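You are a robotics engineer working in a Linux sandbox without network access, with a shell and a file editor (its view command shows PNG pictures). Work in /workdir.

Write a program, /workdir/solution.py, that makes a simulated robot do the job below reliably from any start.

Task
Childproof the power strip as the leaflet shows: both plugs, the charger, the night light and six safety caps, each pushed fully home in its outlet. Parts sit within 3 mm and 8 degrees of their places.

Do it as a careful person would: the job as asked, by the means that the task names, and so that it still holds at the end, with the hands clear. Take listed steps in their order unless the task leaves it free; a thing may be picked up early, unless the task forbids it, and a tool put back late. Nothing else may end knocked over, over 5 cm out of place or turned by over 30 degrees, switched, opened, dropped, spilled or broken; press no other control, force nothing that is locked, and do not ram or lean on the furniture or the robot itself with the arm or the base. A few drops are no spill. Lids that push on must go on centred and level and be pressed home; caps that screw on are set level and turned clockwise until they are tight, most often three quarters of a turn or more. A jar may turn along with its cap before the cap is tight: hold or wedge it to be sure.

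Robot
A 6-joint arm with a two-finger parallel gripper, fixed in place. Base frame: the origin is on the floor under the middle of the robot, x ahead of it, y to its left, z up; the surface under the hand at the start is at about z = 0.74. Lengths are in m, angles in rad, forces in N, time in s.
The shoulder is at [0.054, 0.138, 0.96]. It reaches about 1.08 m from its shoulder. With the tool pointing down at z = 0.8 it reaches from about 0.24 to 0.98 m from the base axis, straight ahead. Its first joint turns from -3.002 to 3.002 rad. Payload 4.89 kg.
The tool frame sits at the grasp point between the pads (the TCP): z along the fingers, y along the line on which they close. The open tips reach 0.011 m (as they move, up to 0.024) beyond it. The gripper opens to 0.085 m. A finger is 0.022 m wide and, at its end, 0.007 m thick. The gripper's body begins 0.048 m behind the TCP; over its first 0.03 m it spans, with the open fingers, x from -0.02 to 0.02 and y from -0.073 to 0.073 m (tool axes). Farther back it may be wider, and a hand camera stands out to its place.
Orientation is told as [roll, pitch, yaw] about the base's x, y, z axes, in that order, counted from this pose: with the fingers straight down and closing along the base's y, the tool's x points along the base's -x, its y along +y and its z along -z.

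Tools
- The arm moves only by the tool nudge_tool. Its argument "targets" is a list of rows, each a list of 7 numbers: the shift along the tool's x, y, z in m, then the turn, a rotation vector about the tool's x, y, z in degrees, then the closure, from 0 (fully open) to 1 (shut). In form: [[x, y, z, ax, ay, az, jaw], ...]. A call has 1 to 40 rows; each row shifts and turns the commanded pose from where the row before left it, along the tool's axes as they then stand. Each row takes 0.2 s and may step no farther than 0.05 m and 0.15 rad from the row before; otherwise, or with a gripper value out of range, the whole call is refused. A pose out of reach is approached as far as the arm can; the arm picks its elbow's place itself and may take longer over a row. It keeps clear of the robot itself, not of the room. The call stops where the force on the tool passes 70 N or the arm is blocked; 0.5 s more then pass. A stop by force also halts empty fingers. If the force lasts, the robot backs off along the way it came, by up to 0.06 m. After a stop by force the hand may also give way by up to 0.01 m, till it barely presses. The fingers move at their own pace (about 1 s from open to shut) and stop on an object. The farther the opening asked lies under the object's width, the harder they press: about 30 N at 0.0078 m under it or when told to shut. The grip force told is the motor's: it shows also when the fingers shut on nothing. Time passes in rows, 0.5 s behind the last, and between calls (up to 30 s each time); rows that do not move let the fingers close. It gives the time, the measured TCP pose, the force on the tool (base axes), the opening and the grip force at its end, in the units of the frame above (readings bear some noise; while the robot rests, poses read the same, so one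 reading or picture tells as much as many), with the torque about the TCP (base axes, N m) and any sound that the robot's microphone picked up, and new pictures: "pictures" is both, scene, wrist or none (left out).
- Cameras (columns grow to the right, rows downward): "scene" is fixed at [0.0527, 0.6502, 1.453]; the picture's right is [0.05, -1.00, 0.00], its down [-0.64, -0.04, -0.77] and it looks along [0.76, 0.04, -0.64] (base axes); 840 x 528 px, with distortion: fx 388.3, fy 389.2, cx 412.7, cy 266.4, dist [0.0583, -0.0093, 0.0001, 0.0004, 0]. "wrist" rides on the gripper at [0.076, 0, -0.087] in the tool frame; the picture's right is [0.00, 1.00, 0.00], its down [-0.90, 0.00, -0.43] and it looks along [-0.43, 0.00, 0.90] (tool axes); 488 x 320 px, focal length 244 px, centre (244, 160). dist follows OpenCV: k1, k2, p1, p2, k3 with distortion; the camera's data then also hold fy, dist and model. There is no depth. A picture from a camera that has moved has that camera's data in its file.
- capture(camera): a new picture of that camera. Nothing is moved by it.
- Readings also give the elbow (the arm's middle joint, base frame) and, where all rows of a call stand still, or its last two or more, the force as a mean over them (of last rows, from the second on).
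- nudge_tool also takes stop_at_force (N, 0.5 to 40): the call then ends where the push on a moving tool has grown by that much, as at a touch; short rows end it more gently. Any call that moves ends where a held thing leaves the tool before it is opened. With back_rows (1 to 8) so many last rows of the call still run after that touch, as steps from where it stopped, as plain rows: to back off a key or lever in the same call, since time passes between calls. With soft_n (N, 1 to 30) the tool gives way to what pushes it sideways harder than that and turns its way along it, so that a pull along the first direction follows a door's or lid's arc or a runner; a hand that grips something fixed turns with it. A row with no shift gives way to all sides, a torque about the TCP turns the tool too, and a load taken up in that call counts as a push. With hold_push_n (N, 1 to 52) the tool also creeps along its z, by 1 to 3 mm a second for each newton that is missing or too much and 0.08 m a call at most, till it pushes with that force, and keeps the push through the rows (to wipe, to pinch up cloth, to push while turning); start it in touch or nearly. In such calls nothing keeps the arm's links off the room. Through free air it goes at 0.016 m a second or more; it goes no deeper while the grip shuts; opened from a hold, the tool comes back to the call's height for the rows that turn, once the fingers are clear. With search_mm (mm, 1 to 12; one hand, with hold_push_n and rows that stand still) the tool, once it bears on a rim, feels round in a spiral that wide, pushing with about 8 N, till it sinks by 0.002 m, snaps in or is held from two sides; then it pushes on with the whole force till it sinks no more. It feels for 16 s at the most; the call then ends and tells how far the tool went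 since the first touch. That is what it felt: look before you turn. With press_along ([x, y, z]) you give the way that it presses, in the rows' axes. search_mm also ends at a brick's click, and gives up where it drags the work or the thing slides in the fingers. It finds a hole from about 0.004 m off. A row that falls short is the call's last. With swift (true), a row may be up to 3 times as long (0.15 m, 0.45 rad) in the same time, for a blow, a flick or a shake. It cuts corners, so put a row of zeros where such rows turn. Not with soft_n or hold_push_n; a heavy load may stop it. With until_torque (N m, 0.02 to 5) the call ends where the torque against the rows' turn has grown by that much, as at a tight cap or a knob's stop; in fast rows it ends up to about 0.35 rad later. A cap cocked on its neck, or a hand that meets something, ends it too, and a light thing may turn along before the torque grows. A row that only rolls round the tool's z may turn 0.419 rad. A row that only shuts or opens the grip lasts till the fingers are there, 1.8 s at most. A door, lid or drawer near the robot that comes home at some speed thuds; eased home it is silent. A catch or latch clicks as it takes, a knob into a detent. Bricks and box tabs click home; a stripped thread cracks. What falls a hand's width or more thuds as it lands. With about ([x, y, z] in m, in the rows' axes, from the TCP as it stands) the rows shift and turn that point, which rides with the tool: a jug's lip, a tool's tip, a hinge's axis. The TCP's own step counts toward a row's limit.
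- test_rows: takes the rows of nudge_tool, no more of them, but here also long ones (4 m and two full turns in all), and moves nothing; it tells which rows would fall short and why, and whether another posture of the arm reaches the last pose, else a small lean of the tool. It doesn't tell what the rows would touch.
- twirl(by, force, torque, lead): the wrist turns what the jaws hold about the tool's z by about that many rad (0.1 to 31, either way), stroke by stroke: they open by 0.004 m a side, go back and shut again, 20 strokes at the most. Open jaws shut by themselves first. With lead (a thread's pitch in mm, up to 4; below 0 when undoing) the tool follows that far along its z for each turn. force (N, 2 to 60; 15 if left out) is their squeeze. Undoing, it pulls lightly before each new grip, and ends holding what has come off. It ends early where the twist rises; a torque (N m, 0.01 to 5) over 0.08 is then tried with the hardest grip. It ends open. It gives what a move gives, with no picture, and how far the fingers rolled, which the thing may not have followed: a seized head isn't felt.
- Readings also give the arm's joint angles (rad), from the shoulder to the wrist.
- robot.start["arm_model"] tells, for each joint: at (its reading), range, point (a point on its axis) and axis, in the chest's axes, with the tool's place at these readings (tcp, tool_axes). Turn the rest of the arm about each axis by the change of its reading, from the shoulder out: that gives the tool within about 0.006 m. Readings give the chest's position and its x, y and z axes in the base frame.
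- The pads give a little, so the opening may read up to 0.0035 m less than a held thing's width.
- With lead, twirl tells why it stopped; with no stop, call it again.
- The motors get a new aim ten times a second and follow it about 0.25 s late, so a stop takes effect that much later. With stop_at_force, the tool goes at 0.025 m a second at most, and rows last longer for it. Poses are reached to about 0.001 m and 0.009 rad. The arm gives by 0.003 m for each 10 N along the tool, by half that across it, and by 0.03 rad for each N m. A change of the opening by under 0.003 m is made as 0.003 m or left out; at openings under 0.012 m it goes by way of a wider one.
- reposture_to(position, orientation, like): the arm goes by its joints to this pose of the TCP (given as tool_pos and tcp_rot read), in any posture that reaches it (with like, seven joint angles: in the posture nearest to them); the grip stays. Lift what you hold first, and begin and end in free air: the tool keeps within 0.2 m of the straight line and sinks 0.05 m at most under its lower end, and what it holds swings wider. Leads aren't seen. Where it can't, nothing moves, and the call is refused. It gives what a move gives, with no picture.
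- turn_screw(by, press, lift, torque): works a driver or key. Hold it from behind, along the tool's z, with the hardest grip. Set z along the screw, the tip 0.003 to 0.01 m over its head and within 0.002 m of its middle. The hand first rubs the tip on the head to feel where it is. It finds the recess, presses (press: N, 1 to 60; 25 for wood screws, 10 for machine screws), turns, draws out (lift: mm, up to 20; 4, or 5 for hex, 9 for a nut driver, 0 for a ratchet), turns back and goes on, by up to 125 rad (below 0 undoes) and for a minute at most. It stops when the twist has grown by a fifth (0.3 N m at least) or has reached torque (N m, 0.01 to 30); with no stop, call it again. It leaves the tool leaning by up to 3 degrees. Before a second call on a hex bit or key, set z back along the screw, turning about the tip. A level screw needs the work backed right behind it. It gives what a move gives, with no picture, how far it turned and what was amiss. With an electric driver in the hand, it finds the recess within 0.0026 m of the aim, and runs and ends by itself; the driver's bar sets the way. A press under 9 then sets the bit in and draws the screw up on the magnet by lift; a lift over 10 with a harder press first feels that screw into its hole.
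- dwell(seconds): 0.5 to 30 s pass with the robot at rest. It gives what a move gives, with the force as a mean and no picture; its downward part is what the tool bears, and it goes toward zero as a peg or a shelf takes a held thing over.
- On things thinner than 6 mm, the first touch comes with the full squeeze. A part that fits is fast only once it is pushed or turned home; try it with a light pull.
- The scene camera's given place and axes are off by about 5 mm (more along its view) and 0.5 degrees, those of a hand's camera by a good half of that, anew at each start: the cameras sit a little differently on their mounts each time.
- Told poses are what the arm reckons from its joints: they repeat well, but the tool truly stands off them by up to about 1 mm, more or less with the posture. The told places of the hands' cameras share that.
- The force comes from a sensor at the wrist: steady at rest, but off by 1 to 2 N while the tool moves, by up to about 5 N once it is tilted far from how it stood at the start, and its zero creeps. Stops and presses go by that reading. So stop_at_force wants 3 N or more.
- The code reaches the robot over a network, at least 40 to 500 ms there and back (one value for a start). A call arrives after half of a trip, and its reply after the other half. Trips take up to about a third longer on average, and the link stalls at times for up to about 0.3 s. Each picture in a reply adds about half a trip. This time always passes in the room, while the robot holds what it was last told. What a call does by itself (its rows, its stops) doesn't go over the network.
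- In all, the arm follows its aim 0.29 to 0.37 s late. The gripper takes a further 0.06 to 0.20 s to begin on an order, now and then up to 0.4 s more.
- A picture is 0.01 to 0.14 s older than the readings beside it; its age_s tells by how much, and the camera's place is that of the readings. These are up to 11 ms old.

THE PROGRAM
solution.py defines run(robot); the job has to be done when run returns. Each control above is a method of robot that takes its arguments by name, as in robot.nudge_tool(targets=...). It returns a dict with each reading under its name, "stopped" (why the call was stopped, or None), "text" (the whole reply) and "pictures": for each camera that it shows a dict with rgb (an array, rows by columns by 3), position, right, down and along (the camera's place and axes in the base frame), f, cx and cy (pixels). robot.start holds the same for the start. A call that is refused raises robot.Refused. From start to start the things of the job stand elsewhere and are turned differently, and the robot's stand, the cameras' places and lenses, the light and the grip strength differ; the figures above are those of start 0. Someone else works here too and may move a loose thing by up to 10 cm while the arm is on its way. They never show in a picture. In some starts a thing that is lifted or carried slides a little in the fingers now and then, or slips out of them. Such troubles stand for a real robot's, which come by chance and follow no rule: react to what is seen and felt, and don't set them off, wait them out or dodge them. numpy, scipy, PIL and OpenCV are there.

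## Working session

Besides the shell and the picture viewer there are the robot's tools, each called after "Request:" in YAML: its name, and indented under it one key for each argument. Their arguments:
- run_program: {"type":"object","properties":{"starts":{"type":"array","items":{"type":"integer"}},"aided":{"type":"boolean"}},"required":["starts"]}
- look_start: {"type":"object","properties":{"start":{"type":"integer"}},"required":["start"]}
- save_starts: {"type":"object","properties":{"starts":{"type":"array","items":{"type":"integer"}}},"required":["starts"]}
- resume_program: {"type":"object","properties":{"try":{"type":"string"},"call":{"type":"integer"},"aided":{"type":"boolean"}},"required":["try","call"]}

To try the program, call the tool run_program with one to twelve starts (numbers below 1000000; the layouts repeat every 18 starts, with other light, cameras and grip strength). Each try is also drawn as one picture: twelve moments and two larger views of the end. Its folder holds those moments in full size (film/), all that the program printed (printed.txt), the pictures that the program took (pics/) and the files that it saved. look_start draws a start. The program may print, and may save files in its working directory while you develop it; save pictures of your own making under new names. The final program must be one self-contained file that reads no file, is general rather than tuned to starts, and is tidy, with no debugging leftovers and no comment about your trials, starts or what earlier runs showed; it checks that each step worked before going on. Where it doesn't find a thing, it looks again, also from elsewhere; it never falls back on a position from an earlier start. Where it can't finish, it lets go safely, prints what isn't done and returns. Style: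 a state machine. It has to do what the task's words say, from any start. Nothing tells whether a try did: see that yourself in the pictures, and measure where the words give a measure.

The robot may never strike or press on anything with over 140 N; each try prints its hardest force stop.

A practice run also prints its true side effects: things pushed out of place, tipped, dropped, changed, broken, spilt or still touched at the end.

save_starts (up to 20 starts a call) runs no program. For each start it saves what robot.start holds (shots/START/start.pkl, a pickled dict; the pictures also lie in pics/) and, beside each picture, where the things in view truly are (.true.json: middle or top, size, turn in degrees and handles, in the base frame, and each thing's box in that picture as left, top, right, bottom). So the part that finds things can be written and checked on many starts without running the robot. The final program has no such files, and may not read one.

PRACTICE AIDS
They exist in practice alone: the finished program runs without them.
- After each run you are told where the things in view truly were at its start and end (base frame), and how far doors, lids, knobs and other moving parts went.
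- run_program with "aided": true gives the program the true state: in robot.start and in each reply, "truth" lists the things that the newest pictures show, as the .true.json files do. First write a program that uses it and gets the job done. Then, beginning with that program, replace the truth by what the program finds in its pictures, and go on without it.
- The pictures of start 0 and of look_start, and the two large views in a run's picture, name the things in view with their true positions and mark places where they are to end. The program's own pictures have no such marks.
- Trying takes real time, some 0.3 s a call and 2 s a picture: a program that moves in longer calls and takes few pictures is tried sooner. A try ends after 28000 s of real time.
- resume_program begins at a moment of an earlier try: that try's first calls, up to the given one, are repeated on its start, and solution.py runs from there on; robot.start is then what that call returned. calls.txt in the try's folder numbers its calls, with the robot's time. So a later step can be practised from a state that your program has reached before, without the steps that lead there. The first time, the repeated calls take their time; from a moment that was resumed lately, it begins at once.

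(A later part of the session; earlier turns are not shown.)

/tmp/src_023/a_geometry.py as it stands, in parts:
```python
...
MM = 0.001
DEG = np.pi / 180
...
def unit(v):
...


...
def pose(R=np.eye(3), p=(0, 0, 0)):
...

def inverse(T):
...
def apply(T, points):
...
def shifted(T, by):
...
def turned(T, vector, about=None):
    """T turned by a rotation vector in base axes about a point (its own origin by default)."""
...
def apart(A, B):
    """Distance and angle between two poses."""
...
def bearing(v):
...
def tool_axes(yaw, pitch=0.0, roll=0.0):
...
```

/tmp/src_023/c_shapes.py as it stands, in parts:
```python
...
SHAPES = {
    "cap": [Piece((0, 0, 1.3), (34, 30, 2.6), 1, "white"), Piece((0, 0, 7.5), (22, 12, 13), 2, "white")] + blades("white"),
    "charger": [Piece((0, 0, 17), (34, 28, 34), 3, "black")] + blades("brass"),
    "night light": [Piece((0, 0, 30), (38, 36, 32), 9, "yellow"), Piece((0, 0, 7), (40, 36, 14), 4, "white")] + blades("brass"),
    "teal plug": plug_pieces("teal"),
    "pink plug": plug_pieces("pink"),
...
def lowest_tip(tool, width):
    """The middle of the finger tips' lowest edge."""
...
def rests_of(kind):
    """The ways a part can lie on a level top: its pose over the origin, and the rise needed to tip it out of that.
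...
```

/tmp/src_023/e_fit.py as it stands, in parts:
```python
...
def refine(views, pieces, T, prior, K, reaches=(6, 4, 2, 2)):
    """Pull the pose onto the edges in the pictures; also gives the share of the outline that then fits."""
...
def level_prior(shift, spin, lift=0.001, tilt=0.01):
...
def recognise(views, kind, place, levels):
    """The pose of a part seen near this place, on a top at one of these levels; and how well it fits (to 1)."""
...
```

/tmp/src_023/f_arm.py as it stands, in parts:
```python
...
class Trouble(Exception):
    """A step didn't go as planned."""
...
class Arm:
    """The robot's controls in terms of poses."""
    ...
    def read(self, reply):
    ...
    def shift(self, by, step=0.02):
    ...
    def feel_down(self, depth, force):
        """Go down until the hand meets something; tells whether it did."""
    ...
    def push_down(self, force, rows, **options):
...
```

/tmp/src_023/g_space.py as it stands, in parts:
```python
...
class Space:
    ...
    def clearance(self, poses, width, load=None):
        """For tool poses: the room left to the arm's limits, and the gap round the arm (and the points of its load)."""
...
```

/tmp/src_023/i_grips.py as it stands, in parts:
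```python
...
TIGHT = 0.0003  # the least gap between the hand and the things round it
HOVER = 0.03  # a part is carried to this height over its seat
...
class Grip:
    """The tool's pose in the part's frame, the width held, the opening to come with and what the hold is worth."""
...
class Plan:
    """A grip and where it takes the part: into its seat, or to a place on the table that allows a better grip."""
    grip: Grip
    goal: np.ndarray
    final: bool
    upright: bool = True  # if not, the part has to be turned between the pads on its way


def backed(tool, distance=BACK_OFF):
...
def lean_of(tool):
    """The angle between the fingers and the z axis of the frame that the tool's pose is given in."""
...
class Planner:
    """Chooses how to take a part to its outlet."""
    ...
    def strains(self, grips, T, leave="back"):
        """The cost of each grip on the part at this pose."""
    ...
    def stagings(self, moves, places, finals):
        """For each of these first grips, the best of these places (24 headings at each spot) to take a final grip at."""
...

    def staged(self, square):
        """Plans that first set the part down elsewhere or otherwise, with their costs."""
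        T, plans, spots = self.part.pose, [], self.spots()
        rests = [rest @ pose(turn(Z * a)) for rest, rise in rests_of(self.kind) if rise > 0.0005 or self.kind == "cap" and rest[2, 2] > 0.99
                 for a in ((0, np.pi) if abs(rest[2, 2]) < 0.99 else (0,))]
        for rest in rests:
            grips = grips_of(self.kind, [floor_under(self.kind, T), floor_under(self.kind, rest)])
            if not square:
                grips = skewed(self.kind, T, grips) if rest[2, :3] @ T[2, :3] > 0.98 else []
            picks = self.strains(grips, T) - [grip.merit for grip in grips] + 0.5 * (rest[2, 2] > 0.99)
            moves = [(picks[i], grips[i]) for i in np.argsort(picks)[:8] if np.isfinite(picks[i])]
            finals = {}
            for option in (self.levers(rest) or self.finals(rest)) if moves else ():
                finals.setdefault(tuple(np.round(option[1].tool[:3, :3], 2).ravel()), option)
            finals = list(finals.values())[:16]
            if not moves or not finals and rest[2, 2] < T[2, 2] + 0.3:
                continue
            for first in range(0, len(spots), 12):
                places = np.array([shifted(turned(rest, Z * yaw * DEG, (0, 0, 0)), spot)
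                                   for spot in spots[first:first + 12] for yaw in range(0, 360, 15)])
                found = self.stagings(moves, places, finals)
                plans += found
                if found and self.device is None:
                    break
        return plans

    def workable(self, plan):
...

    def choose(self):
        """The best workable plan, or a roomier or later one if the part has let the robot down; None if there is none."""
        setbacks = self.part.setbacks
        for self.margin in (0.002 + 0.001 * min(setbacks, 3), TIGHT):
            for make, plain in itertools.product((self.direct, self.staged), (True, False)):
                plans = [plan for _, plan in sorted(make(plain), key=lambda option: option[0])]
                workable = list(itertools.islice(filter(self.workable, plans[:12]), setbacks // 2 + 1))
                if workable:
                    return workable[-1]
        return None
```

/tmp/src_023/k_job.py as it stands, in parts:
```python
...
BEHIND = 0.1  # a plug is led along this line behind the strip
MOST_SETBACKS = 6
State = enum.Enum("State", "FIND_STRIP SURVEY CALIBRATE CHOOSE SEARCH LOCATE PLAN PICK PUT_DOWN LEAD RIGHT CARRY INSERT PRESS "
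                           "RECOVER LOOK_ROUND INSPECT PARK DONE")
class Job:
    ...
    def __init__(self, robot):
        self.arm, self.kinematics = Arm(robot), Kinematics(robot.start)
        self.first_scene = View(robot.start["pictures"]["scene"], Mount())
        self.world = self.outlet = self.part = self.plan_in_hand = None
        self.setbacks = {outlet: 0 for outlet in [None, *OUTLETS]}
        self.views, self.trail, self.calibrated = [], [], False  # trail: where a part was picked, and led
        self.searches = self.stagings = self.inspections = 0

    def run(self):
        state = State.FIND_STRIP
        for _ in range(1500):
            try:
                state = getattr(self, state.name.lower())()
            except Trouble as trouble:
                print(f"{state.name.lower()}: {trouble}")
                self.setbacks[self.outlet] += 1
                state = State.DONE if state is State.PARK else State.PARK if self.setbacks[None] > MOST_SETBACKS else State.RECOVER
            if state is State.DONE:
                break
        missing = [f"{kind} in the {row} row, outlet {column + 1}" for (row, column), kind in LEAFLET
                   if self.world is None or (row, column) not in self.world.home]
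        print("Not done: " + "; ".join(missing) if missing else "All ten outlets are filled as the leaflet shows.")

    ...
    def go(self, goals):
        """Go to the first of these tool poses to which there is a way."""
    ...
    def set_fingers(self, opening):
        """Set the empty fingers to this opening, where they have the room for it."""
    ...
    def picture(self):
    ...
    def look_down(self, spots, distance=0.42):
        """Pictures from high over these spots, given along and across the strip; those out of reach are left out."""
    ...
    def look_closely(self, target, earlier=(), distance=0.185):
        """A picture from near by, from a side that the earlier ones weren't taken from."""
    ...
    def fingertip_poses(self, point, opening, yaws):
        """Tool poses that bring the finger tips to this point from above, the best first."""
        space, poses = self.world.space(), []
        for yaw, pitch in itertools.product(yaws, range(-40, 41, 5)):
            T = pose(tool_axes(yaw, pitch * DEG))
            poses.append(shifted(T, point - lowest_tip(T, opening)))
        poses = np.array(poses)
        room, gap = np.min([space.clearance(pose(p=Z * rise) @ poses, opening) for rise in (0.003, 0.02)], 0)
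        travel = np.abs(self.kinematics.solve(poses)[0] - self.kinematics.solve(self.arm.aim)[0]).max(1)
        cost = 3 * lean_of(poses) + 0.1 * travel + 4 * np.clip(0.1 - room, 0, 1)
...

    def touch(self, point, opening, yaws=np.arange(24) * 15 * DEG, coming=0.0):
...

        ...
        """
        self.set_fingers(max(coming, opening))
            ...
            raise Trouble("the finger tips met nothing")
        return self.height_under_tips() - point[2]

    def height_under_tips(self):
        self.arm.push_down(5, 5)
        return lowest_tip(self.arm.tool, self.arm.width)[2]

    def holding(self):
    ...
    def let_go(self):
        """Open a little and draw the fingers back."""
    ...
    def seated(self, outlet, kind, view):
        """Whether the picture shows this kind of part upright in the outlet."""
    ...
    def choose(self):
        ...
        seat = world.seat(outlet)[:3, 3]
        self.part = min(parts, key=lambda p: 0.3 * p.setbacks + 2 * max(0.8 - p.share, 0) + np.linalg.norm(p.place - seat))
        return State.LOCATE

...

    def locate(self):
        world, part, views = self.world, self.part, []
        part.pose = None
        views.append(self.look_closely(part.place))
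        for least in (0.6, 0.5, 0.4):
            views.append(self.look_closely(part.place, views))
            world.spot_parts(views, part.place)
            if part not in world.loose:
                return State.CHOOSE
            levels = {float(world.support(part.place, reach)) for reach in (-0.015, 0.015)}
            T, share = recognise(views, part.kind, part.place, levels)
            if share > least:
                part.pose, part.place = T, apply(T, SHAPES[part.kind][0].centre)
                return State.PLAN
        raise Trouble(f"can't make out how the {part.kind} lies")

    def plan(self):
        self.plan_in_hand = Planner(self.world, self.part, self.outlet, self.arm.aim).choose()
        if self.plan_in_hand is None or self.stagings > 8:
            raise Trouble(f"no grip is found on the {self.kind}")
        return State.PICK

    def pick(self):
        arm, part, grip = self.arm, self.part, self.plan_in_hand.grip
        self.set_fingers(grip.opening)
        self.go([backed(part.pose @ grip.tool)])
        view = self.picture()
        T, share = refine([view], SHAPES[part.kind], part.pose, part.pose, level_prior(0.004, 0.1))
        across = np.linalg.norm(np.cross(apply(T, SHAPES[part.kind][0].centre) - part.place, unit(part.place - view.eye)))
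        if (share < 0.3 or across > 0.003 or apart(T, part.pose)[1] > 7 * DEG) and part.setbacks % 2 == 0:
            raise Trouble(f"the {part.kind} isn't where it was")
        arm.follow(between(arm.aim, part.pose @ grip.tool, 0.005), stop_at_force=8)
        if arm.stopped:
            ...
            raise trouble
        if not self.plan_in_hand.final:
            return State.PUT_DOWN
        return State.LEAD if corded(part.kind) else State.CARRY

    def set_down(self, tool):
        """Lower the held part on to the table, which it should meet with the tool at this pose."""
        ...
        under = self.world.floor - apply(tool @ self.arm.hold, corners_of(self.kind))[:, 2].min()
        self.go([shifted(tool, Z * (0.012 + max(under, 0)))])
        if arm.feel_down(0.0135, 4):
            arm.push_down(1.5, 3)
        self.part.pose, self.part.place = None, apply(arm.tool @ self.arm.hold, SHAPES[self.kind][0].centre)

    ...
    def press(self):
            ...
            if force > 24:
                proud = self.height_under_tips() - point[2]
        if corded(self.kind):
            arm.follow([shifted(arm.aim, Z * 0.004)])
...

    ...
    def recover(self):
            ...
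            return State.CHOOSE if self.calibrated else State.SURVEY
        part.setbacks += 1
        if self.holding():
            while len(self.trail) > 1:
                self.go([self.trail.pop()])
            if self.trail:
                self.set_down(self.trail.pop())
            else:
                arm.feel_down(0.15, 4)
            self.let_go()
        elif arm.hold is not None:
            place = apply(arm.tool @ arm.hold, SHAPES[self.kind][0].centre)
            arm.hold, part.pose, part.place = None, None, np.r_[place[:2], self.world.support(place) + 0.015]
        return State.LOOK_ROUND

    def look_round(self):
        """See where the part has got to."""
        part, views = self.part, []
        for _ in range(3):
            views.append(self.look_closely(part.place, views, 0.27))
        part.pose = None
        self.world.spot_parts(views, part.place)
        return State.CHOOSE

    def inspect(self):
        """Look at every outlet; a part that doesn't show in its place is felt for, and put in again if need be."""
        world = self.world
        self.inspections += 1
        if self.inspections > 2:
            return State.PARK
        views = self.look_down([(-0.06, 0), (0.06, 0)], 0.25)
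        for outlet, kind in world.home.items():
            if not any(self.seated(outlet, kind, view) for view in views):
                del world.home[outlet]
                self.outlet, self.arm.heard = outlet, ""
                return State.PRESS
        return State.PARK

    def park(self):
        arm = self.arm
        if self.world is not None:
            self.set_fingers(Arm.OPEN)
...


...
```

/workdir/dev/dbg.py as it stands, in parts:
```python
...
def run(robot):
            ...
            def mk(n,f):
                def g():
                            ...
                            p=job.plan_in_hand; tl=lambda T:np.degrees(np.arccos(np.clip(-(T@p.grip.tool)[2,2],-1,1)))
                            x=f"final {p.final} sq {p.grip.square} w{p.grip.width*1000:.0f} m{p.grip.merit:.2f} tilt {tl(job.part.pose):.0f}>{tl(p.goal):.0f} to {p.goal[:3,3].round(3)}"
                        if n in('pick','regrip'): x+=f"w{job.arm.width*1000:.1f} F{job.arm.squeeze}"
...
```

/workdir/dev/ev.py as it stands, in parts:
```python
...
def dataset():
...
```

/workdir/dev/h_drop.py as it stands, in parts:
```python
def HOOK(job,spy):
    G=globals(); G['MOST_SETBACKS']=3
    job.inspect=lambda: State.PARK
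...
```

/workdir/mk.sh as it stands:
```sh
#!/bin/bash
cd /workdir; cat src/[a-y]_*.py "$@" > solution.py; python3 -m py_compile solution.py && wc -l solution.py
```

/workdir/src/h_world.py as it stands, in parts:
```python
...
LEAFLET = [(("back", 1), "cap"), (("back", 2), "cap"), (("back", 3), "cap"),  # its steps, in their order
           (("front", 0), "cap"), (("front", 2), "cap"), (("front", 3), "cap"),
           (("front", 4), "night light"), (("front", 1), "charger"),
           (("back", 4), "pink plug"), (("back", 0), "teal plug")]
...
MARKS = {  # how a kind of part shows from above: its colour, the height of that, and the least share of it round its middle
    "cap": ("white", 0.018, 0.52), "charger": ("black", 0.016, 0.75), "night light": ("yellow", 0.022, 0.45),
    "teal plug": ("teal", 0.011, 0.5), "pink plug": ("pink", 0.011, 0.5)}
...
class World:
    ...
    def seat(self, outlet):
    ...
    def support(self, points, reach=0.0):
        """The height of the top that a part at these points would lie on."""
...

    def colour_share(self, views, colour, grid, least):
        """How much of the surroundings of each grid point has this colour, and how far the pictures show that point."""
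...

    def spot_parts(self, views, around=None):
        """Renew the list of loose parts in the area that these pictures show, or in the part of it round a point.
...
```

```bash
cd /workdir; python3 - <<'EOF'
def sub(f,a,b):
    s=open(f).read(); assert s.count(a)==1,(f,a,s.count(a)); open(f,'w').write(s.replace(a,b))
G='src/i_grips.py'; J='src/k_job.py'; W='src/h_world.py'
sub(G,'''    upright: bool = True  # if not, the part has to be turned between the pads on its way
''','''    upright: bool = True  # if not, the part has to be turned between the pads on its way
    rough: bool = False  # the part's pose is only a guess
''')
sub(G,'''            if not moves or not finals and rest[2, 2] < T[2, 2] + 0.3:
                continue
            for first in range(0, len(spots), 12):
                places = np.array([shifted(turned(rest, Z * yaw * DEG, (0, 0, 0)), spot)
                                   for spot in spots[first:first + 12] for yaw in range(0, 360, 15)])
                found = self.stagings(moves, places, finals)
                plans += found
                if found and self.device is None:
                    break
        return plans
''','''            if moves and (finals or rest[2, 2] > T[2, 2] + 0.3):
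                plans += self.restings(rest, moves, finals)
        return plans

    def rough(self):
        """Plans for a part whose pose is only guessed: wide jaws come down round it and take it to a free place."""
        place, level = self.part.place, float(self.world.support(self.part.place))
        rest, _ = max(rests_of(self.kind), key=lambda rest: rest[1])
        if self.device is not None:
            rest = turned(rest, Z * (bearing(self.device - place) - bearing(rest[:3, 2])), (0, 0, 0))
        T = self.part.pose = shifted(rest, np.r_[(place - apply(rest, SHAPES[self.kind][0].centre))[:2], level])
        span, grips = 2 * np.linalg.norm(SHAPES[self.kind][0].half), []
        for yaw, pitch, rise in itertools.product(np.arange(24) * 15 * DEG, np.arange(-3, 4) * 15 * DEG, (3, 8, 12, 16, 20, 26)):
            tool = pose(tool_axes(yaw, pitch), place)
            tool = tool @ pose(p=Z * (level + rise * MM - lowest_tip(tool, 0.0)[2]) / tool[2, 2])
            merit = -0.06 * rise - 0.3 * min(self.part.setbacks, 3) * abs(np.sin(yaw - self.part.setbacks))
            grips += [Grip(inverse(T) @ tool, 0.0075, min(span + spare, Arm.OPEN), merit + 30 * spare, False) for spare in (0.008, 0.028)]
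        shut = np.min([self.space.clearance([T @ grip.tool for grip in grips], width)[1] for width in (0.0, 0.02, 0.04)], 0)
        picks = np.where(shut > TIGHT, self.strains(grips, T) - [grip.merit for grip in grips], np.inf)
        moves = [(picks[i], grips[i]) for i in np.argsort(picks)[:8] if np.isfinite(picks[i])]
        return [(cost, replace(plan, rough=True)) for cost, plan in self.restings(rest, moves, [])]
''')
sub(G,'''    def staged(self, square):
        """Plans that first set the part down elsewhere or otherwise, with their costs."""
        T, plans, spots = self.part.pose, [], self.spots()
''','''    def restings(self, rest, moves, finals):
        """Plans that leave the part in this rest at one of the nearest spots that will do; for a plug, at any spot."""
        plans, spots = [], self.spots()
        for first in range(0, len(spots), 12):
            places = np.array([shifted(turned(rest, Z * yaw * DEG, (0, 0, 0)), spot)
                               for spot in spots[first:first + 12] for yaw in range(0, 360, 15)])
            plans += self.stagings(moves, places, finals)
            if plans and self.device is None:
                break
        return plans

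    def staged(self, square):
        """Plans that first set the part down elsewhere or otherwise, with their costs."""
        T, plans = self.part.pose, []
''')
s=open(G).read(); a=s.index('    def choose(self):')
s=s[:a]+'''    def first_workable(self, makers, skip):
        """The best workable plan of the first maker that has one, but for so many that are skipped."""
        for self.margin in (0.002 + 0.001 * min(self.part.setbacks, 3), TIGHT):
            for make in makers:
                plans = [plan for _, plan in sorted(make(), key=lambda option: option[0])]
                workable = list(itertools.islice(filter(self.workable, plans[:12]), skip + 1))
                if workable:
                    return workable[-1]
        return None

    def choose(self):
        """The best plan, or a roomier or later one if the part has let the robot down; None if there is none."""
        makers = [functools.partial(make, plain) for make in (self.direct, self.staged) for plain in (True, False)]
        exact = self.part.pose is not None and self.first_workable(makers, self.part.setbacks // 2)
        return exact or self.first_workable([self.rough], 0)
'''
open(G,'w').write(s)

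sub(W,'''    def colour_share(self''','''    def on_strip(self, part):
        return self.support(part.place, 0.005) > self.strip[2, 3] - 0.001

    def colour_share(self''')

sub(J,'MOST_SETBACKS = 6','MOST_SETBACKS = 10')
sub(J,'''        self.views, self.trail, self.calibrated = [], [], False  # trail: where a part was picked, and led
''','''        self.views, self.calibrated = [], False
        self.trail = []  # where the held part was picked, and led
        self.mishap = None  # where the hand was when a step went wrong
        self.disturbed = set()  # outlets whose parts may have been knocked
''')
sub(J,'''        """Tool poses that bring the finger tips to this point from above, the best first."""
        space, poses = self.world.space(), []
        for yaw, pitch in itertools.product(yaws, range(-40, 41, 5)):
            T = pose(tool_axes(yaw, pitch * DEG))
''','''        """Tool poses that bring an edge of the finger tips to this point from above, the best first."""
        space, poses = self.world.space(), []
        for yaw, pitch, side in itertools.product(yaws, range(5, 41, 5), (-1, 1)):
            T = pose(tool_axes(yaw, side * pitch * DEG))
''')
sub(J,'''        return self.height_under_tips() - point[2]

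    def height_under_tips(self):
        self.arm.push_down(5, 5)
        return lowest_tip(self.arm.tool, self.arm.width)[2]
''','''        return self.tips_over(point)

    def tips_over(self, point):
        return lowest_tip(self.arm.tool, self.arm.width)[2] - point[2]
''')
sub(J,'''                proud = self.height_under_tips() - point[2]
''','''                arm.push_down(5, 5)
                proud = self.tips_over(point)
''')
sub(J,'''        self.part = min(parts, key=lambda p: 0.3 * p.setbacks + 2 * max(0.8 - p.share, 0) + np.linalg.norm(p.place - seat))
''','''        self.part = min(parts, key=lambda part: 0.3 * part.setbacks + 2 * max(0.8 - part.share, 0) - 1.5 * world.on_strip(part)
                        + np.linalg.norm(part.place - seat))
''')
s=open(J).read(); a=s.index('    def locate(self):'); b=s.index('    def plan(self):')
s=s[:a]+'''    def locate(self):
        """Make out how the part lies.  White or black on the strip can't be made out; then only its place is sought."""
        world, part, views = self.world, self.part, []
        part.pose = None
        views.append(self.look_closely(part.place))
        for least in (0.6, 0.5, 0.4):
            views.append(self.look_closely(part.place, views))
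            blends_in = world.on_strip(part) and MARKS[part.kind][0] in ("white", "black")
            if blends_in and len(views) < 4:
                continue
            world.spot_parts(views, part.place)
            if part not in world.loose:
                return State.CHOOSE
            if not blends_in and part.setbacks % 5 != 4:
                levels = {float(world.support(part.place, reach)) for reach in (-0.015, 0.015)}
                T, share = recognise(views, part.kind, part.place, levels)
                if share > least:
                    part.pose, part.place = T, apply(T, SHAPES[part.kind][0].centre)
                    break
        return State.PLAN

'''+s[b:]
open(J,'w').write(s)
sub(J,'''        if self.plan_in_hand is None or self.stagings > 8:''','''        if self.plan_in_hand is None or self.stagings > 15:''')
sub(J,'''    def pick(self):
        arm, part, grip = self.arm, self.part, self.plan_in_hand.grip
        self.set_fingers(grip.opening)
        self.go([backed(part.pose @ grip.tool)])
        view = self.picture()
        T, share = refine([view], SHAPES[part.kind], part.pose, part.pose, level_prior(0.004, 0.1))
        across = np.linalg.norm(np.cross(apply(T, SHAPES[part.kind][0].centre) - part.place, unit(part.place - view.eye)))
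        if (share < 0.3 or across > 0.003 or apart(T, part.pose)[1] > 7 * DEG) and part.setbacks % 2 == 0:
            raise Trouble(f"the {part.kind} isn't where it was")
''','''    def still_there(self):
        """Whether a new picture shows the part lying as it did."""
        part, view = self.part, self.picture()
        T, share = refine([view], SHAPES[part.kind], part.pose, part.pose, level_prior(0.004, 0.1))
        across = np.linalg.norm(np.cross(apply(T, SHAPES[part.kind][0].centre) - part.place, unit(part.place - view.eye)))
        return share > 0.3 and across < 0.003 and apart(T, part.pose)[1] < 7 * DEG

    def pick(self):
        arm, part, plan, grip = self.arm, self.part, self.plan_in_hand, self.plan_in_hand.grip
        self.set_fingers(grip.opening)
        self.go([backed(part.pose @ grip.tool)])
        if not plan.rough and part.setbacks % 2 == 0 and not self.still_there():
            raise Trouble(f"the {part.kind} isn't where it was")
''')
sub(J,'''        if not self.plan_in_hand.final:
            return State.PUT_DOWN
''','''        if plan.rough:
            arm.shift(Z * 0.04, 0.01)
        if not plan.final:
            return State.PUT_DOWN
''')
sub(J,'''        self.go([shifted(tool, Z * (0.012 + max(under, 0)))])
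        if arm.feel_down(0.0135, 4):
''','''        self.go([shifted(tool, Z * (HOVER + max(under, 0)))])
        if arm.feel_down(HOVER + 0.0015, 4):
''')
s=open(J).read(); a=s.index('        part.setbacks += 1\n        if self.holding():'); b=s.index('    def park(self):')
s=s[:a]+'''        part.setbacks += 1
        if self.holding():
            while len(self.trail) > 1:
                self.go([self.trail.pop()])
            if self.trail:
                self.set_down(self.trail.pop())
            else:
                arm.feel_down(0.15, 4)
            self.let_go()
        elif arm.hold is not None:
            place = apply(arm.tool @ arm.hold, SHAPES[self.kind][0].centre)
            arm.hold, part.pose, part.place = None, None, np.r_[place[:2], self.world.support(place) + 0.015]
        return State.LOOK_ROUND

    def look_round(self):
        """See where the part has got to, and what lies where the step went wrong."""
        world, part = self.world, self.part
        mishap = np.r_[self.mishap[:2], world.support(self.mishap) + 0.015]
        for place in [part.place] + [mishap] * int(np.linalg.norm(mishap - part.place) > 0.08):
            self.disturbed |= {outlet for outlet in world.home if np.linalg.norm(world.seat(outlet)[:3, 3] - place) < 0.07}
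            views = []
            for _ in range(4):
                views.append(self.look_closely(place, views, 0.27))
            part.pose = None
            world.spot_parts(views, place)
        return State.CHOOSE

    def press_again(self, outlet):
        del self.world.home[outlet]
        self.outlet, self.part, self.arm.heard = outlet, None, ""
        return State.PRESS

    def inspect(self):
        """Feel for the parts that may have been knocked, then look at every outlet and feel for those that don't show there."""
        world = self.world
        for outlet, _ in LEAFLET:
            if outlet in self.disturbed and outlet in world.home:
                self.disturbed.remove(outlet)
                return self.press_again(outlet)
        self.inspections += 1
        if self.inspections > 3:
            return State.PARK
        views = self.look_down([(-0.06, 0), (0.06, 0)], 0.25)
        for outlet, kind in world.home.items():
            if not any(self.seated(outlet, kind, view) for view in views):
                return self.press_again(outlet)
        return State.PARK

'''+s[b:]
open(J,'w').write(s)
sub(J,'''                self.setbacks[self.outlet] += 1
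                state =''','''                self.setbacks[self.outlet] += 1
                self.mishap = self.arm.tool[:3, 3]
                state =''')
EOF
sed -i "s/G\['MOST_SETBACKS'\]=3/G['MOST_SETBACKS']=7/; /job.inspect=lambda/d" dev/h_drop.py
sed -i 's/x=f"final {p.final} sq/x=f"final {p.final} rough {p.rough} o{p.grip.opening*1000:.0f} sq/' dev/dbg.py
cat > dev/rg.py <<'EOF'
exec(open('/workdir/dev/ev.py').read().split("if __name__")[0])
D=dataset()
for d in D[::4]:
    w=d['w']; w.home=dict(d['home']); w.loose=[]
    if len(d['views'])<3: continue
    w.spot_parts(d['views'][:4],d['place'])
    for p in w.loose:
        if w.on_strip(p):
            t=time.time(); o=[o for o,k in LEAFLET if k==p.kind and o not in w.home][0]
            pl=Planner(w,p,o,d['views'][-1].tool).choose()
            if pl:
                T=p.pose@pl.grip.tool
                print(d['name'],p.kind,(apply(inverse(w.strip),p.place)*1000).round(),f'lean {np.degrees(lean_of(T)):.0f} rise {(lowest_tip(T,0)[2]-w.strip[2,3])*1000:.0f} open {pl.grip.opening*1000:.0f}',(apply(inverse(w.strip),pl.goal[:3,3])*1000).round(),f'{time.time()-t:.1f}s')
            else: print(d['name'],p.kind,'NONE')
            p.pose=None
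EOF
python3 dev/rg.py
```

```text
41#98 cap [-22. -12.  18.] lean 0 rise 3 open 73 [ -46. -149.  -20.] 1.5s
41#536 charger [15. 11. 16.] lean 15 rise 8 open 84 [  84. -112.  -18.] 4.7s
41#739 teal plug [-40. -20.  11.] lean 0 rise 3 open 70 [-380. -139.  -23.] 5.2s
41#739 charger [20. 14. 16.] lean 15 rise 12 open 84 [  92. -108.  -18.] 5.1s
41#514 charger [13.  8. 16.] lean 15 rise 3 open 84 [  84. -112.  -18.] 4.9s
43#201 cap [37. 42. 18.] lean 0 rise 3 open 73 [  39. -121.  -20.] 1.8s
43#457 cap [37. 42. 18.] lean 0 rise 3 open 73 [  39. -121.  -20.] 1.9s
43#955 cap [36. 43. 18.] lean 0 rise 3 open 73 [ 178. -121.  -20.] 2.2s
43#335 cap [35. 43. 18.] lean 0 rise 3 open 73 [  39. -121.  -20.] 1.8s
44#182 cap [30. 35. 18.] lean 0 rise 8 open 73 [  65. -122.  -20.] 1.8s
44#182 cap [ 30. -37.  18.] lean 0 rise 3 open 73 [  66. -121.  -20.] 1.7s
44#303 cap [-77. -46.  18.] lean 0 rise 3 open 73 [ -74. -121.  -20.] 1.8s
44#303 cap [ 29. -38.  18.] lean 0 rise 3 open 73 [  66. -121.  -20.] 2.0s
44#436 cap [29. -7. 18.] lean 15 rise 3 open 73 [  66. -121.  -20.] 2.7s
44#295 cap [-79. -48.  18.] lean 0 rise 3 open 73 [ -74. -121.  -20.] 1.8s
44#295 cap [ 33. -34.  18.] lean 0 rise 3 open 73 [  66. -121.  -20.] 2.3s
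44#428 cap [26. -7. 18.] lean 15 rise 3 open 73 [  66. -121.  -20.] 2.7s
47#45 cap [16. 30. 18.] lean 0 rise 3 open 73 [  9. 129. -20.] 1.1s
47#190 cap [17. 31. 18.] lean 0 rise 3 open 73 [  9. 129. -20.] 1.8s
47#190 cap [-82.   7.  18.] lean 0 rise 3 open 73 [-103.  129.  -20.] 1.9s
47#395 cap [17. 31. 18.] lean 15 rise 20 open 73 [  9. 130. -20.] 2.1s
47#395 cap [-18. -20.  18.] lean 0 rise 3 open 73 [ -18. -121.  -20.] 2.2s
47#395 cap NONE
47#451 cap [ 22. -38.  18.] lean 0 rise 3 open 73 [  10. -121.  -20.] 1.8s
47#451 cap [-21. -27.  18.] lean 0 rise 3 open 73 [ -19. -122.  -20.] 2.1s
47#451 cap [23. 32. 18.] lean 0 rise 3 open 73 [  9. 130. -20.] 2.2s
47#217 cap [-85.   8.  18.] lean 0 rise 3 open 73 [-103.  129.  -20.] 2.0s
47#217 cap [24. 28. 18.] lean 0 rise 3 open 73 [  9. 129. -20.] 1.8s
47#377 cap [15. 29. 18.] lean 0 rise 3 open 73 [  9. 129. -20.] 2.3s
47#377 cap [60. 26. 18.] lean 0 rise 3 open 73 [ 37. 129. -20.] 2.0s
47#377 cap [-19. -24.  18.] lean 0 rise 3 open 73 [ -18. -121.  -20.] 2.0s
```

```bash
cd /workdir; ./mk.sh dev/dbg.py dev/h_drop.py
```

```text
2013 solution.py
```

Request:
run_program:
  starts: [48,49,50,51]
  aided: true

```text
start 48: the program ran to its end; ended at 1770 s after 906 calls; force stops 0; side effects: none; picture: runs/026_start48/film.png
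truly, at the start (base frame, m): safety cap middle [0.347, 0.468, 0.755], turned -160.0 degrees; safety cap middle [0.614, 0.675, 0.755], turned 35.0 degrees; safety cap middle [0.77, 0.516, 0.755], turned 69.0 degrees; safety cap middle [0.445, 0.494, 0.755], turned -129.0 degrees; safety cap middle [0.292, 0.747, 0.755], turned -88.0 degrees; safety cap middle [0.608, 0.366, 0.755], turned -143.0 degrees; phone charger middle [0.85, 0.284, 0.754], turned -8.0 degrees; night light middle [0.748, 0.206, 0.758], turned -76.0 degrees; baby monitor plug middle [0.527, 0.727, 0.749], turned -115.0 degrees; sound machine plug middle [0.907, 0.339, 0.749], turned 25.0 degrees; cap holder middle [0.442, 0.671, 0.75], turned -49.0 degrees
truly, at the end (base frame, m): safety cap middle [0.646, 0.459, 0.771], turned 134.0 degrees; safety cap middle [0.726, 0.46, 0.771], turned -45.0 degrees; safety cap middle [0.647, 0.54, 0.771], turned 135.0 degrees; safety cap middle [0.566, 0.538, 0.771], turned -45.0 degrees; safety cap middle [0.685, 0.419, 0.771], turned -45.0 degrees; safety cap middle [0.687, 0.5, 0.771], turned -45.0 degrees; phone charger middle [0.606, 0.499, 0.781], turned 135.0 degrees; night light middle [0.725, 0.38, 0.787], turned 135.0 degrees; baby monitor plug middle [0.608, 0.579, 0.784], turned 135.0 degrees; sound machine plug middle [0.766, 0.42, 0.784], turned 135.0 degrees; cap holder middle [0.442, 0.671, 0.75], turned -49.0 degrees
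#43 carry: dropped
#150 carry: dropped
#238 carry: dropped
#313 carry: dropped
#365 carry: dropped
#454 carry: dropped
#525 carry: dropped
#603 carry: dropped
#715 carry: dropped
#789 carry: dropped
#797 look_round: a move fell short: None
#906 All ten outlets are filled as the leaflet shows.
SETBACKS 11 stagings 10 snaps 10

start 49: the program ran to its end; ended at 2136 s after 1157 calls; force stops 1, the hardest at 97 N; side effects: none; picture: runs/026_start49/film.png
truly, at the start (base frame, m): safety cap middle [0.767, 0.611, 0.755], turned -142.0 degrees; safety cap middle [0.629, 0.334, 0.755], turned 108.0 degrees; safety cap middle [0.584, 0.457, 0.755], turned -150.0 degrees; safety cap middle [0.667, 0.381, 0.755], turned 59.0 degrees; safety cap middle [0.454, 0.513, 0.755], turned 121.0 degrees; safety cap middle [0.422, 0.733, 0.755], turned 105.0 degrees; phone charger middle [0.881, 0.167, 0.754], turned 2.0 degrees; night light middle [1.012, 0.133, 0.758], turned -33.0 degrees; baby monitor plug middle [0.638, 0.696, 0.749], turned -99.0 degrees; sound machine plug middle [1.001, 0.309, 0.749], turned 46.0 degrees
truly, at the end (base frame, m): safety cap middle [0.791, 0.384, 0.771], turned -45.0 degrees; safety cap middle [0.832, 0.425, 0.771], turned -45.0 degrees; safety cap middle [0.792, 0.465, 0.771], turned 135.0 degrees; safety cap middle [0.753, 0.504, 0.771], turned 135.0 degrees; safety cap middle [0.672, 0.503, 0.771], turned 135.0 degrees; safety cap middle [0.751, 0.424, 0.771], turned -45.0 degrees; phone charger middle [0.712, 0.464, 0.781], turned -45.0 degrees; night light middle [0.831, 0.345, 0.787], turned 135.0 degrees; baby monitor plug middle [0.713, 0.544, 0.784], turned 135.0 degrees; sound machine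 plug middle [0.871, 0.386, 0.784], turned 135.0 degrees; cap holder middle [0.555, 0.626, 0.75], turned -45.0 degrees
#35 pick: the cap isn't where it was
#57 carry: dropped
#162 carry: dropped
#269 carry: dropped
#443 carry: dropped
#493 carry: dropped
#584 carry: dropped
#687 carry: dropped
#756 carry: dropped
#849 carry: dropped
#916 press: the pink plug stands 2.9 mm proud
#937 lead: a move fell short: stopped in row 3: the force on the tool passed its limit at 97 N (the readings are from after the stop); the commanded pose is now the 
#1020 carry: dropped
#1029 look_round: a move fell short: None
#1157 All ten outlets are filled as the leaflet shows.
SETBACKS 14 stagings 20 snaps 10

start 50: the program ran to its end; ended at 1823 s after 950 calls; force stops 0; side effects: none; picture: runs/026_start50/film.png
truly, at the start (base frame, m): safety cap middle [0.422, 0.369, 0.755], turned 40.0 degrees; safety cap middle [0.508, 0.362, 0.755], turned 2.0 degrees; safety cap middle [0.658, 0.257, 0.755], turned 167.0 degrees; safety cap middle [0.69, 0.539, 0.755], turned 125.0 degrees; safety cap middle [0.596, 0.683, 0.755], turned 83.0 degrees; safety cap middle [0.335, 0.528, 0.755], turned 171.0 degrees; phone charger middle [0.829, 0.097, 0.754], turned -4.0 degrees; night light middle [0.956, 0.038, 0.758], turned -48.0 degrees; baby monitor plug middle [0.597, 0.604, 0.749], turned -131.0 degrees; sound machine plug middle [1.047, 0.253, 0.749], turned 27.0 degrees; cap holder middle [0.527, 0.543, 0.75], turned -40.0 degrees
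truly, at the end (base frame, m): safety cap middle [0.637, 0.397, 0.771], turned -44.0 degrees; safety cap middle [0.797, 0.319, 0.771], turned 135.0 degrees; safety cap middle [0.757, 0.359, 0.771], turned -45.0 degrees; safety cap middle [0.718, 0.398, 0.771], turned -45.0 degrees; safety cap middle [0.716, 0.318, 0.771], turned -45.0 degrees; safety cap middle [0.756, 0.278, 0.771], turned 135.0 degrees; phone charger middle [0.677, 0.357, 0.781], turned 135.0 degrees; night light middle [0.795, 0.239, 0.787], turned 135.0 degrees; baby monitor plug middle [0.678, 0.438, 0.784], turned 135.0 degrees; sound machine plug middle [0.837, 0.28, 0.784], turned 135.0 degrees
#41 carry: dropped
#145 carry: dropped
#233 carry: dropped
#342 carry: dropped
#413 carry: dropped
#519 carry: dropped
#595 carry: dropped
#663 carry: dropped
#736 carry: dropped
#827 carry: dropped
#950 All ten outlets are filled as the leaflet shows.
SETBACKS 10 stagings 17 snaps 10

start 51: the program ran to its end; ended at 1724 s after 918 calls; force stops 0; side effects: none; picture: runs/026_start51/film.png
truly, at the start (base frame, m): safety cap middle [0.254, 0.574, 0.755], turned 71.0 degrees; safety cap middle [0.256, 0.681, 0.755], turned -59.0 degrees; safety cap middle [0.392, 0.376, 0.755], turned 132.0 degrees; safety cap middle [0.602, 0.621, 0.755], turned 149.0 degrees; safety cap middle [0.426, 0.432, 0.755], turned 62.0 degrees; safety cap middle [0.593, 0.317, 0.755], turned -157.0 degrees; phone charger middle [0.81, 0.202, 0.754], turned -57.0 degrees; night light middle [0.838, 0.3, 0.758], turned -96.0 degrees; baby monitor plug middle [0.548, 0.698, 0.749], turned -141.0 degrees; sound machine plug middle [0.904, 0.35, 0.749], turned 35.0 degrees
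truly, at the end (base frame, m): safety cap middle [0.531, 0.503, 0.771], turned 135.0 degrees; safety cap middle [0.61, 0.424, 0.771], turned -45.0 degrees; safety cap middle [0.651, 0.465, 0.771], turned 135.0 degrees; safety cap middle [0.65, 0.384, 0.771], turned 135.0 degrees; safety cap middle [0.691, 0.425, 0.771], turned 135.0 degrees; safety cap middle [0.612, 0.504, 0.771], turned 135.0 degrees; phone charger middle [0.571, 0.463, 0.781], turned -45.0 degrees; night light middle [0.689, 0.344, 0.787], turned -45.0 degrees; baby monitor plug middle [0.572, 0.543, 0.784], turned 135.0 degrees; sound machine plug middle [0.731, 0.386, 0.784], turned 135.0 degrees; cap holder middle [0.418, 0.625, 0.75], turned -47.0 degrees
#41 carry: dropped
#92 carry: dropped
#141 pick: the fingers shut to 0 mm, which isn't the cap's width
#163 carry: dropped
#269 carry: dropped
#339 carry: dropped
#456 carry: dropped
#477 pick: the fingers shut to 8 mm, which isn't the cap's width
#495 put_down: a move fell short: stopped in row 3: the held thing left the tool; the commanded pose is now the measured one
#516 put_down: a move fell short: stopped in row 2: the held thing left the tool; the commanded pose is now the measured one
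#600 carry: dropped
#656 carry: dropped
#763 carry: a move fell short: None
#764 recover: a move fell short: None
#833 carry: dropped
#918 All ten outlets are filled as the leaflet shows.
SETBACKS 15 stagings 13 snaps 10
```

```bash
cd /workdir; sed -n '/#849 *$/,$p' runs/026_start49/detail.txt | head -0; awk '/DROP pink/{on=1} on' runs/026_start49/detail.txt | cut -c1-200 | head -90
```

```text
   DROP pink plug at [89. 12. 40.]
carry: dropped
[1595s #849-849 cpu0.0] recover 
[1612s #849-859 cpu1.0] look_round 
   TRUE pink plug [77.  0. 11.] tilt 81 map [([80.0, 5.0, 11.0], 0.88)]
[1612s #859-859 cpu0.0] choose ('back', 4) ('pink plug', array([0.832, 0.392, 0.783]), 0.88) loose 2
   #863 recognise pink plug n2 share 0.88 at [0.815 0.388 0.782] tilt 80.1 err [-0.  -0.2  0.8] yaw 0.0 truetilt 81
[1620s #859-863 cpu0.9] locate 
[1620s #863-863 cpu6.9] plan final False rough False o63 sq False w26 m-0.75 tilt 2>12 to [0.798 0.224 0.749]
[1636s #863-869 cpu0.1] pick w39.1 F38.7
     #871 FNone tips [  55.  -180.7  -22.6] f[-0.6, 0.4, 1.4] w39.1  stopped in row 11: force; the commanded po
     #872 F1.5 tips [  55.  -180.7  -22.5] f[-0.9, 0.5, 1.4] w39.1  
[1647s #869-874 cpu0.1] put_down 
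   #879 recognise pink plug n2 share 0.88 at [0.798 0.223 0.749] tilt 90.0 err [-0.1  0.3  0.4] yaw 0.0 truetilt 90
[1653s #874-879 cpu0.8] locate 
[1653s #879-879 cpu2.2] plan final True rough False o40 sq True w26 m0.70 tilt 10>80 to [0.872 0.386 0.772]
[1666s #879-883 cpu0.0] pick w26.0 F36.7
[1672s #883-885 cpu0.0] lead 
     #887 FNone tips [-1.9  2.6 13. ] f[5.9, 8.0, 0.5] w26.0  
     #891 righted share 0.80 lean 20.8 tip [-0.1  4.7 15.6] tilt pred 6.2 fit 2.8 (2.8) true 2 err [-0.   0.9  0.2]
[1682s #885-891 cpu0.3] right 
     #893 cord in the way False
[1691s #891-896 cpu0.1] carry 
     #898 F9 tips [ -0.2   0.8 -10.8] f[-0.8, 0.5, 2.0] w26.0  stopped in row 3: it sank and bears again, or is held from two sides; e i
        mean force: [-0.3, 0.14, 5.0] | the tool went since the first touch: [-0.0002, 0.0, -0.0056]
     #899 F22 tips [ -0.5   1.1 -12.9] f[-6.1, -0.7, 20.8] w26.0  
     #900 F2 tips [ -0.4   1.1 -13. ] f[-0.5, 1.4, 1.3] w26.0  
[1702s #896-902 cpu0.0] insert 
     #905 FNone fing [-0.1  0.6  3.8] f[-0.4, 0.0, 1.9] w12.9  stopped in row 6: force; 
     #906 F15 fing [0.1 1.1 3.7] f[-2.8, -0.4, 14.4] w12.9  
     #907 F24 fing [0.5 1.4 2.9] f[-1.5, 1.7, 23.1] w12.9  
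     #908 F33 fing [0.7 2.  2.3] f[-2.6, 1.7, 32.5] w13.1  
     #909 F5 fing [0.3 0.8 2.9] f[-1.3, 0.0, 6.2] w12.9  
     #910 F42 fing [0.8 2.3 2. ] f[-4.2, 0.9, 39.5] w13.6  
     #911 F5 fing [0.3 1.3 2.9] f[-0.9, 0.0, 6.2] w12.9  
     #912 F50 fing [0.9 2.2 2.1] f[-5.5, 0.6, 46.7] w13.6  
     #913 F5 fing [0.4 1.3 2.9] f[-1.1, -0.2, 5.9] w12.9  
[1724s #902-916 cpu0.1] press 
press: the pink plug stands 2.9 mm proud
[1724s #916-916 cpu0.0] recover 
[1740s #916-925 cpu1.0] look_round 
   TRUE pink plug [112.  29.  15.] tilt 1 map [([111.0, 32.0, 11.0], 0.86)]
[1740s #925-925 cpu0.0] choose ('back', 4) ('pink plug', array([0.873, 0.389, 0.783]), 0.86) loose 2
   #929 recognise pink plug n2 share 0.70 at [0.871 0.385 0.778] tilt 3.5 err [-0.8  0.1  2.7] yaw -0.6 truetilt 1
[1749s #925-929 cpu0.9] locate 
[1749s #929-929 cpu0.6] plan final True rough False o40 sq True w26 m1.04 tilt 8>10 to [0.872 0.386 0.772]
     #932 refine pick share 0.78 tips moved 1.9 turn 0.4
[1759s #929-936 cpu0.1] pick w26.5 F37.7
     #937 FNone tips [-0.1  0.2 -9.8] f[-3.7, 3.8, 2.1] w26.0  stopped in row 3: the force on the tool passed its limit at 97 N (the readings are from af
[1761s #936-937 cpu0.0] lead 
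lead: a move fell short: stopped in row 3: the force on the tool passed its limit at 97 N (the readings are from after the stop); e is now the measured one
     #939 FNone tips [ 0.5 -2.6  2.5] f[0.2, 0.3, 1.4] w26.0  stopped in row 9: force; 
     #940 F1.5 tips [ 0.4 -2.6  2.5] f[0.0, 0.2, 0.7] w26.0  
[1768s #937-942 cpu0.0] recover 
[1784s #942-951 cpu0.9] look_round 
[1784s #951-951 cpu0.0] choose ('back', 4) ('pink plug', array([0.875, 0.506, 0.751]), 0.89) loose 2
   #955 recognise pink plug n2 share 0.89 at [0.859 0.501 0.751] tilt 90.0 err [-0.2  0.5  1.5] yaw 0.1 truetilt 88
[1792s #951-955 cpu0.9] locate 
[1792s #955-955 cpu6.4] plan final False rough False o40 sq True w26 m0.95 tilt 15>15 to [0.78  0.24  0.749]
     #958 refine pick share 0.87 tips moved 0.6 turn 0.9
[1808s #955-960 cpu0.1] pick w26.0 F37.2
     #962 FNone tips [  35.3 -183.   -21.4] f[-0.7, 0.6, 1.6] w26.0  stopped in row 11: force; the commanded po
     #963 F1.5 tips [  35.3 -183.   -21.4] f[-0.9, 0.7, 1.3] w26.0  
[1821s #960-965 cpu0.1] put_down 
   #970 recognise pink plug n2 share 0.82 at [0.787 0.239 0.75 ] tilt 90.0 err [-0.9 -0.1  1. ] yaw 0.7 truetilt 89
[1828s #965-970 cpu0.8] locate 
[1828s #970-970 cpu2.2] plan final True rough False o40 sq True w26 m0.70 tilt 10>80 to [0.872 0.386 0.772]
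     #973 refine pick share 0.87 tips moved 0.5 turn 0.1
[1842s #970-977 cpu0.1] pick w26.0 F38.1
[1848s #977-979 cpu0.0] lead 
     #981 FNone tips [-0.3  2.3 13.3] f[6.5, 7.3, -0.4] w26.0  
     #985 righted share 0.78 lean 20.9 tip [ 0.   5.  16.9] tilt pred 4.6 fit 3.1 (3.1) true 2 err [-0.3  1.1  0.2]
[1858s #979-985 cpu0.3] right 
     #987 cord in the way False
[1862s #985-988 cpu0.1] carry 
     #992 F9 tips [ -0.5   0.8 -10.8] f[-0.6, 0.7, 1.8] w26.0  stopped in row 3: it sank and bears again, or is held from two sides; e i
        mean force: [-1.12, 0.15, 4.74] | the tool went since the first touch: [-0.0006, -0.0003, -0.0054] | stops so far: 1, the hardest at 97 N
     #993 F22 tips [ -0.2   0.9 -11.6] f[-5.5, -0.4, 22.6] w26.0  
     #994 F2 tips [ -0.2   0.9 -11.6] f[-0.3, 0.4, 1.2] w26.0  
[1874s #988-996 cpu0.0] insert 
     #999 FNone fing [-0.3  0.4  4.6] f[-0.4, 0.1, 1.9] w12.9  stopped in row 5: force; 
     #1000 F15 fing [-0.2  0.8  4.1] f[-1.4, 1.4, 14.7] w12.9  
     #1001 F24 fing [ 0.   1.3 -0.4] f[-2.0, 0.3, 23.4] w12.9 snap 
     #1002 F33 fing [ 0.   1.5 -0.5] f[-3.8, -0.2, 33.2] w13.1  
     #1003 F5 fing [-0.1  1.2 -0.3] f[1.4, 1.0, 5.9] w12.9  
[1889s #996-1006 cpu0.0] press 
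[1889s #1006-1006 cpu0.0] choose ('back', 0) ('teal plug', array([0.634, 0.697, 0.751]), 0.89) loose 1
   #1011 recognise teal plug n2 share 0.93 at [0.649 0.694 0.75 ] tilt 90.0 err [-0.5  0.2  1.1] yaw 0.5 truetilt 90
[1898s #1006-1011 cpu0.8] locate 
[1898s #1011-1011 cpu0.2] plan final True rough False o40 sq True w26 m0.60 tilt 50>40 to [0.713 0.544 0.772]
```

```bash
cd /workdir; grep -B22 -A14 "^carry: a move fell short" runs/026_start51/detail.txt | cut -c1-200; grep -B8 -A8 "^look_round: a move fell" runs/026_start48/detail.txt runs/026_start49/detail.txt -h | cut -c1-200
```

```text
     #724 F24 fing [-0.2  0.6 -0.3] f[-5.1, -3.7, 24.3] w0.0  
     #725 F33 fing [-0.2  0.6 -0.3] f[-5.8, -2.9, 33.9] w0.0  
     #726 F5 fing [-0.3  0.3 -0.1] f[-0.8, -1.0, 3.7] w0.0  
[1369s #716-727 cpu0.1] press 
[1369s #727-727 cpu0.0] choose ('back', 4) ('pink plug', array([0.906, 0.346, 0.751]), 0.9) loose 2
   #732 recognise pink plug n2 share 0.83 at [0.897 0.36  0.749] tilt 90.0 err [ 0.4  0.  -0.3] yaw 1.7 truetilt 90
[1379s #727-732 cpu0.7] locate 
[1379s #732-732 cpu6.7] plan final False rough False o40 sq True w26 m0.95 tilt 15>15 to [0.854 0.221 0.749]
     #735 refine pick share 0.88 tips moved 0.7 turn 1.7
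[1396s #732-738 cpu0.1] pick w26.0 F25.9
     #740 FNone tips [199.6 -43.6 -22.7] f[-1.3, -0.3, -0.3] w26.0  stopped in row 11: force; the commanded po
     #741 F1.5 tips [199.7 -43.5 -22.9] f[-1.8, -0.2, 3.3] w26.0  
[1409s #738-743 cpu0.0] put_down 
   #748 recognise pink plug n2 share 0.84 at [0.85  0.227 0.749] tilt 90.0 err [0.1 0.  0.2] yaw -0.7 truetilt 90
[1416s #743-748 cpu0.7] locate 
[1416s #748-748 cpu2.0] plan final True rough False o40 sq True w26 m0.70 tilt 10>80 to [0.731 0.385 0.772]
     #751 refine pick share 0.92 tips moved 1.1 turn 0.9
[1431s #748-755 cpu0.1] pick w26.0 F25.3
[1435s #755-756 cpu0.0] lead 
     #758 FNone tips [-0.4  2.3 12.9] f[3.9, 7.5, -0.9] w26.0  
     #762 righted share 0.81 lean 19.6 tip [-0.1  3.4 16.7] tilt pred 4.4 fit 1.3 (1.3) true 1 err [ 1.   0.2 -0.9]
[1444s #756-762 cpu0.2] right 
carry: a move fell short: None
[1451s #763-764 cpu0.0] recover 
recover: a move fell short: None
[1460s #764-768 cpu0.0] recover 
[1489s #768-785 cpu1.6] look_round 
   TRUE pink plug [321.  17. -23.] tilt 90 map [([323.0, 21.0, -21.0], 0.9)]
[1489s #785-785 cpu0.0] choose ('back', 4) ('pink plug', array([0.874, 0.23 , 0.751]), 0.9) loose 2
   #789 recognise pink plug n2 share 0.88 at [0.86  0.221 0.749] tilt 90.0 err [ 0.1 -0.7 -0. ] yaw 0.3 truetilt 90
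[1497s #785-789 cpu0.6] locate 
[1497s #789-789 cpu2.1] plan final True rough False o40 sq True w26 m0.89 tilt 0>90 to [0.731 0.385 0.772]
     #792 refine pick share 0.96 tips moved 0.3 turn 0.5
[1509s #789-795 cpu0.1] pick w26.0 F25.5
[1511s #795-796 cpu0.0] lead 
     #798 FNone tips [-0.8  0.8 19. ] f[5.8, 7.1, -0.3] w26.0  
     #802 righted share 0.77 lean 19.9 tip [-0.1  3.  14.7] tilt pred 5.4 fit 2.1 (2.1) true 1 err [ 0.2  1.  -0.8]
[1543s #780-780 cpu0.0] lead 
     #782 FNone tips [-0.2  0.6 18.2] f[7.2, 6.9, 0.1] w26.0  
     #786 righted share 0.85 lean 19.8 tip [-0.2  3.  15.6] tilt pred 4.8 fit 1.8 (1.8) true 1 err [ 0.   0.4 -0. ]
[1558s #780-786 cpu0.3] right 
   DROP teal plug at [-156.  -44.   31.]
carry: dropped
[1564s #789-789 cpu0.0] recover 
[1579s #789-797 cpu0.5] look_round 
look_round: a move fell short: None
[1579s #797-797 cpu0.0] recover 
[1611s #797-813 cpu1.7] look_round 
   TRUE teal plug [-160.  -80.  -15.] tilt 59 map [([-156.0, -80.0, -21.0], 0.86)]
[1611s #813-813 cpu0.0] choose ('back', 0) ('teal plug', array([0.499, 0.533, 0.751]), 0.86) loose 1
   #817 recognise teal plug n2 share 0.89 at [0.487 0.54  0.751] tilt 59.2 err [ 0.2 -0.   0.4] yaw -0.6 truetilt 59
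[1617s #813-817 cpu0.9] locate 
[1617s #817-817 cpu0.2] plan final True rough False o40 sq True w26 m1.04 tilt 19>40 to [0.607 0.579 0.772]
     #820 refine pick share 0.94 tips moved 0.9 turn 0.6
--
[1898s #1011-1011 cpu0.2] plan final True rough False o40 sq True w26 m0.60 tilt 50>40 to [0.713 0.544 0.772]
     #1014 refine pick share 0.91 tips moved 0.7 turn 0.4
[1907s #1011-1017 cpu0.1] pick w26.0 F39.1
[1907s #1017-1017 cpu0.0] lead 
   DROP teal plug at [-106.    1.   35.]
carry: dropped
[1917s #1020-1020 cpu0.0] recover 
[1932s #1020-1029 cpu0.5] look_round 
look_round: a move fell short: None
[1932s #1029-1029 cpu0.0] recover 
[1960s #1029-1045 cpu2.0] look_round 
   TRUE teal plug [-111.   20.    9.] tilt 90 map [([-114.0, 22.0, 11.0], 0.92)]
[1960s #1045-1045 cpu0.0] choose ('back', 0) ('teal plug', array([0.706, 0.541, 0.783]), 0.92) loose 1
   #1049 recognise teal plug n2 share 0.87 at [0.713 0.526 0.782] tilt 90.0 err [-0.2  0.4  0.9] yaw 0.1 truetilt 90
[1966s #1045-1049 cpu1.0] locate 
[1966s #1049-1049 cpu2.6] plan final True rough False o40 sq True w26 m0.89 tilt 0>90 to [0.713 0.544 0.772]
     #1053 refine pick share 0.88 tips moved 0.4 turn 0.3
```

```bash
cd /workdir; cat > solution.py <<'EOF'
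def run(robot):
    print(robot.start['text'])
EOF
sed -n '760,768p' runs/026_start51/calls.txt; sed -n '790,798p' runs/026_start48/calls.txt
```

```text
760 1442.8 s nudge_tool
761 1444.5 s nudge_tool
762 1444.6 s capture
763 1448.1 s nudge_tool
764 1451.4 s nudge_tool
765 1454.8 s nudge_tool
766 1457.7 s nudge_tool
767 1459.0 s nudge_tool
768 1460.5 s nudge_tool
790 1565.6 s nudge_tool
791 1567.5 s nudge_tool
792 1567.6 s capture
793 1572.9 s nudge_tool
794 1573.0 s capture
795 1576.0 s nudge_tool
796 1576.1 s capture
797 1579.3 s nudge_tool
798 1580.8 s nudge_tool
```

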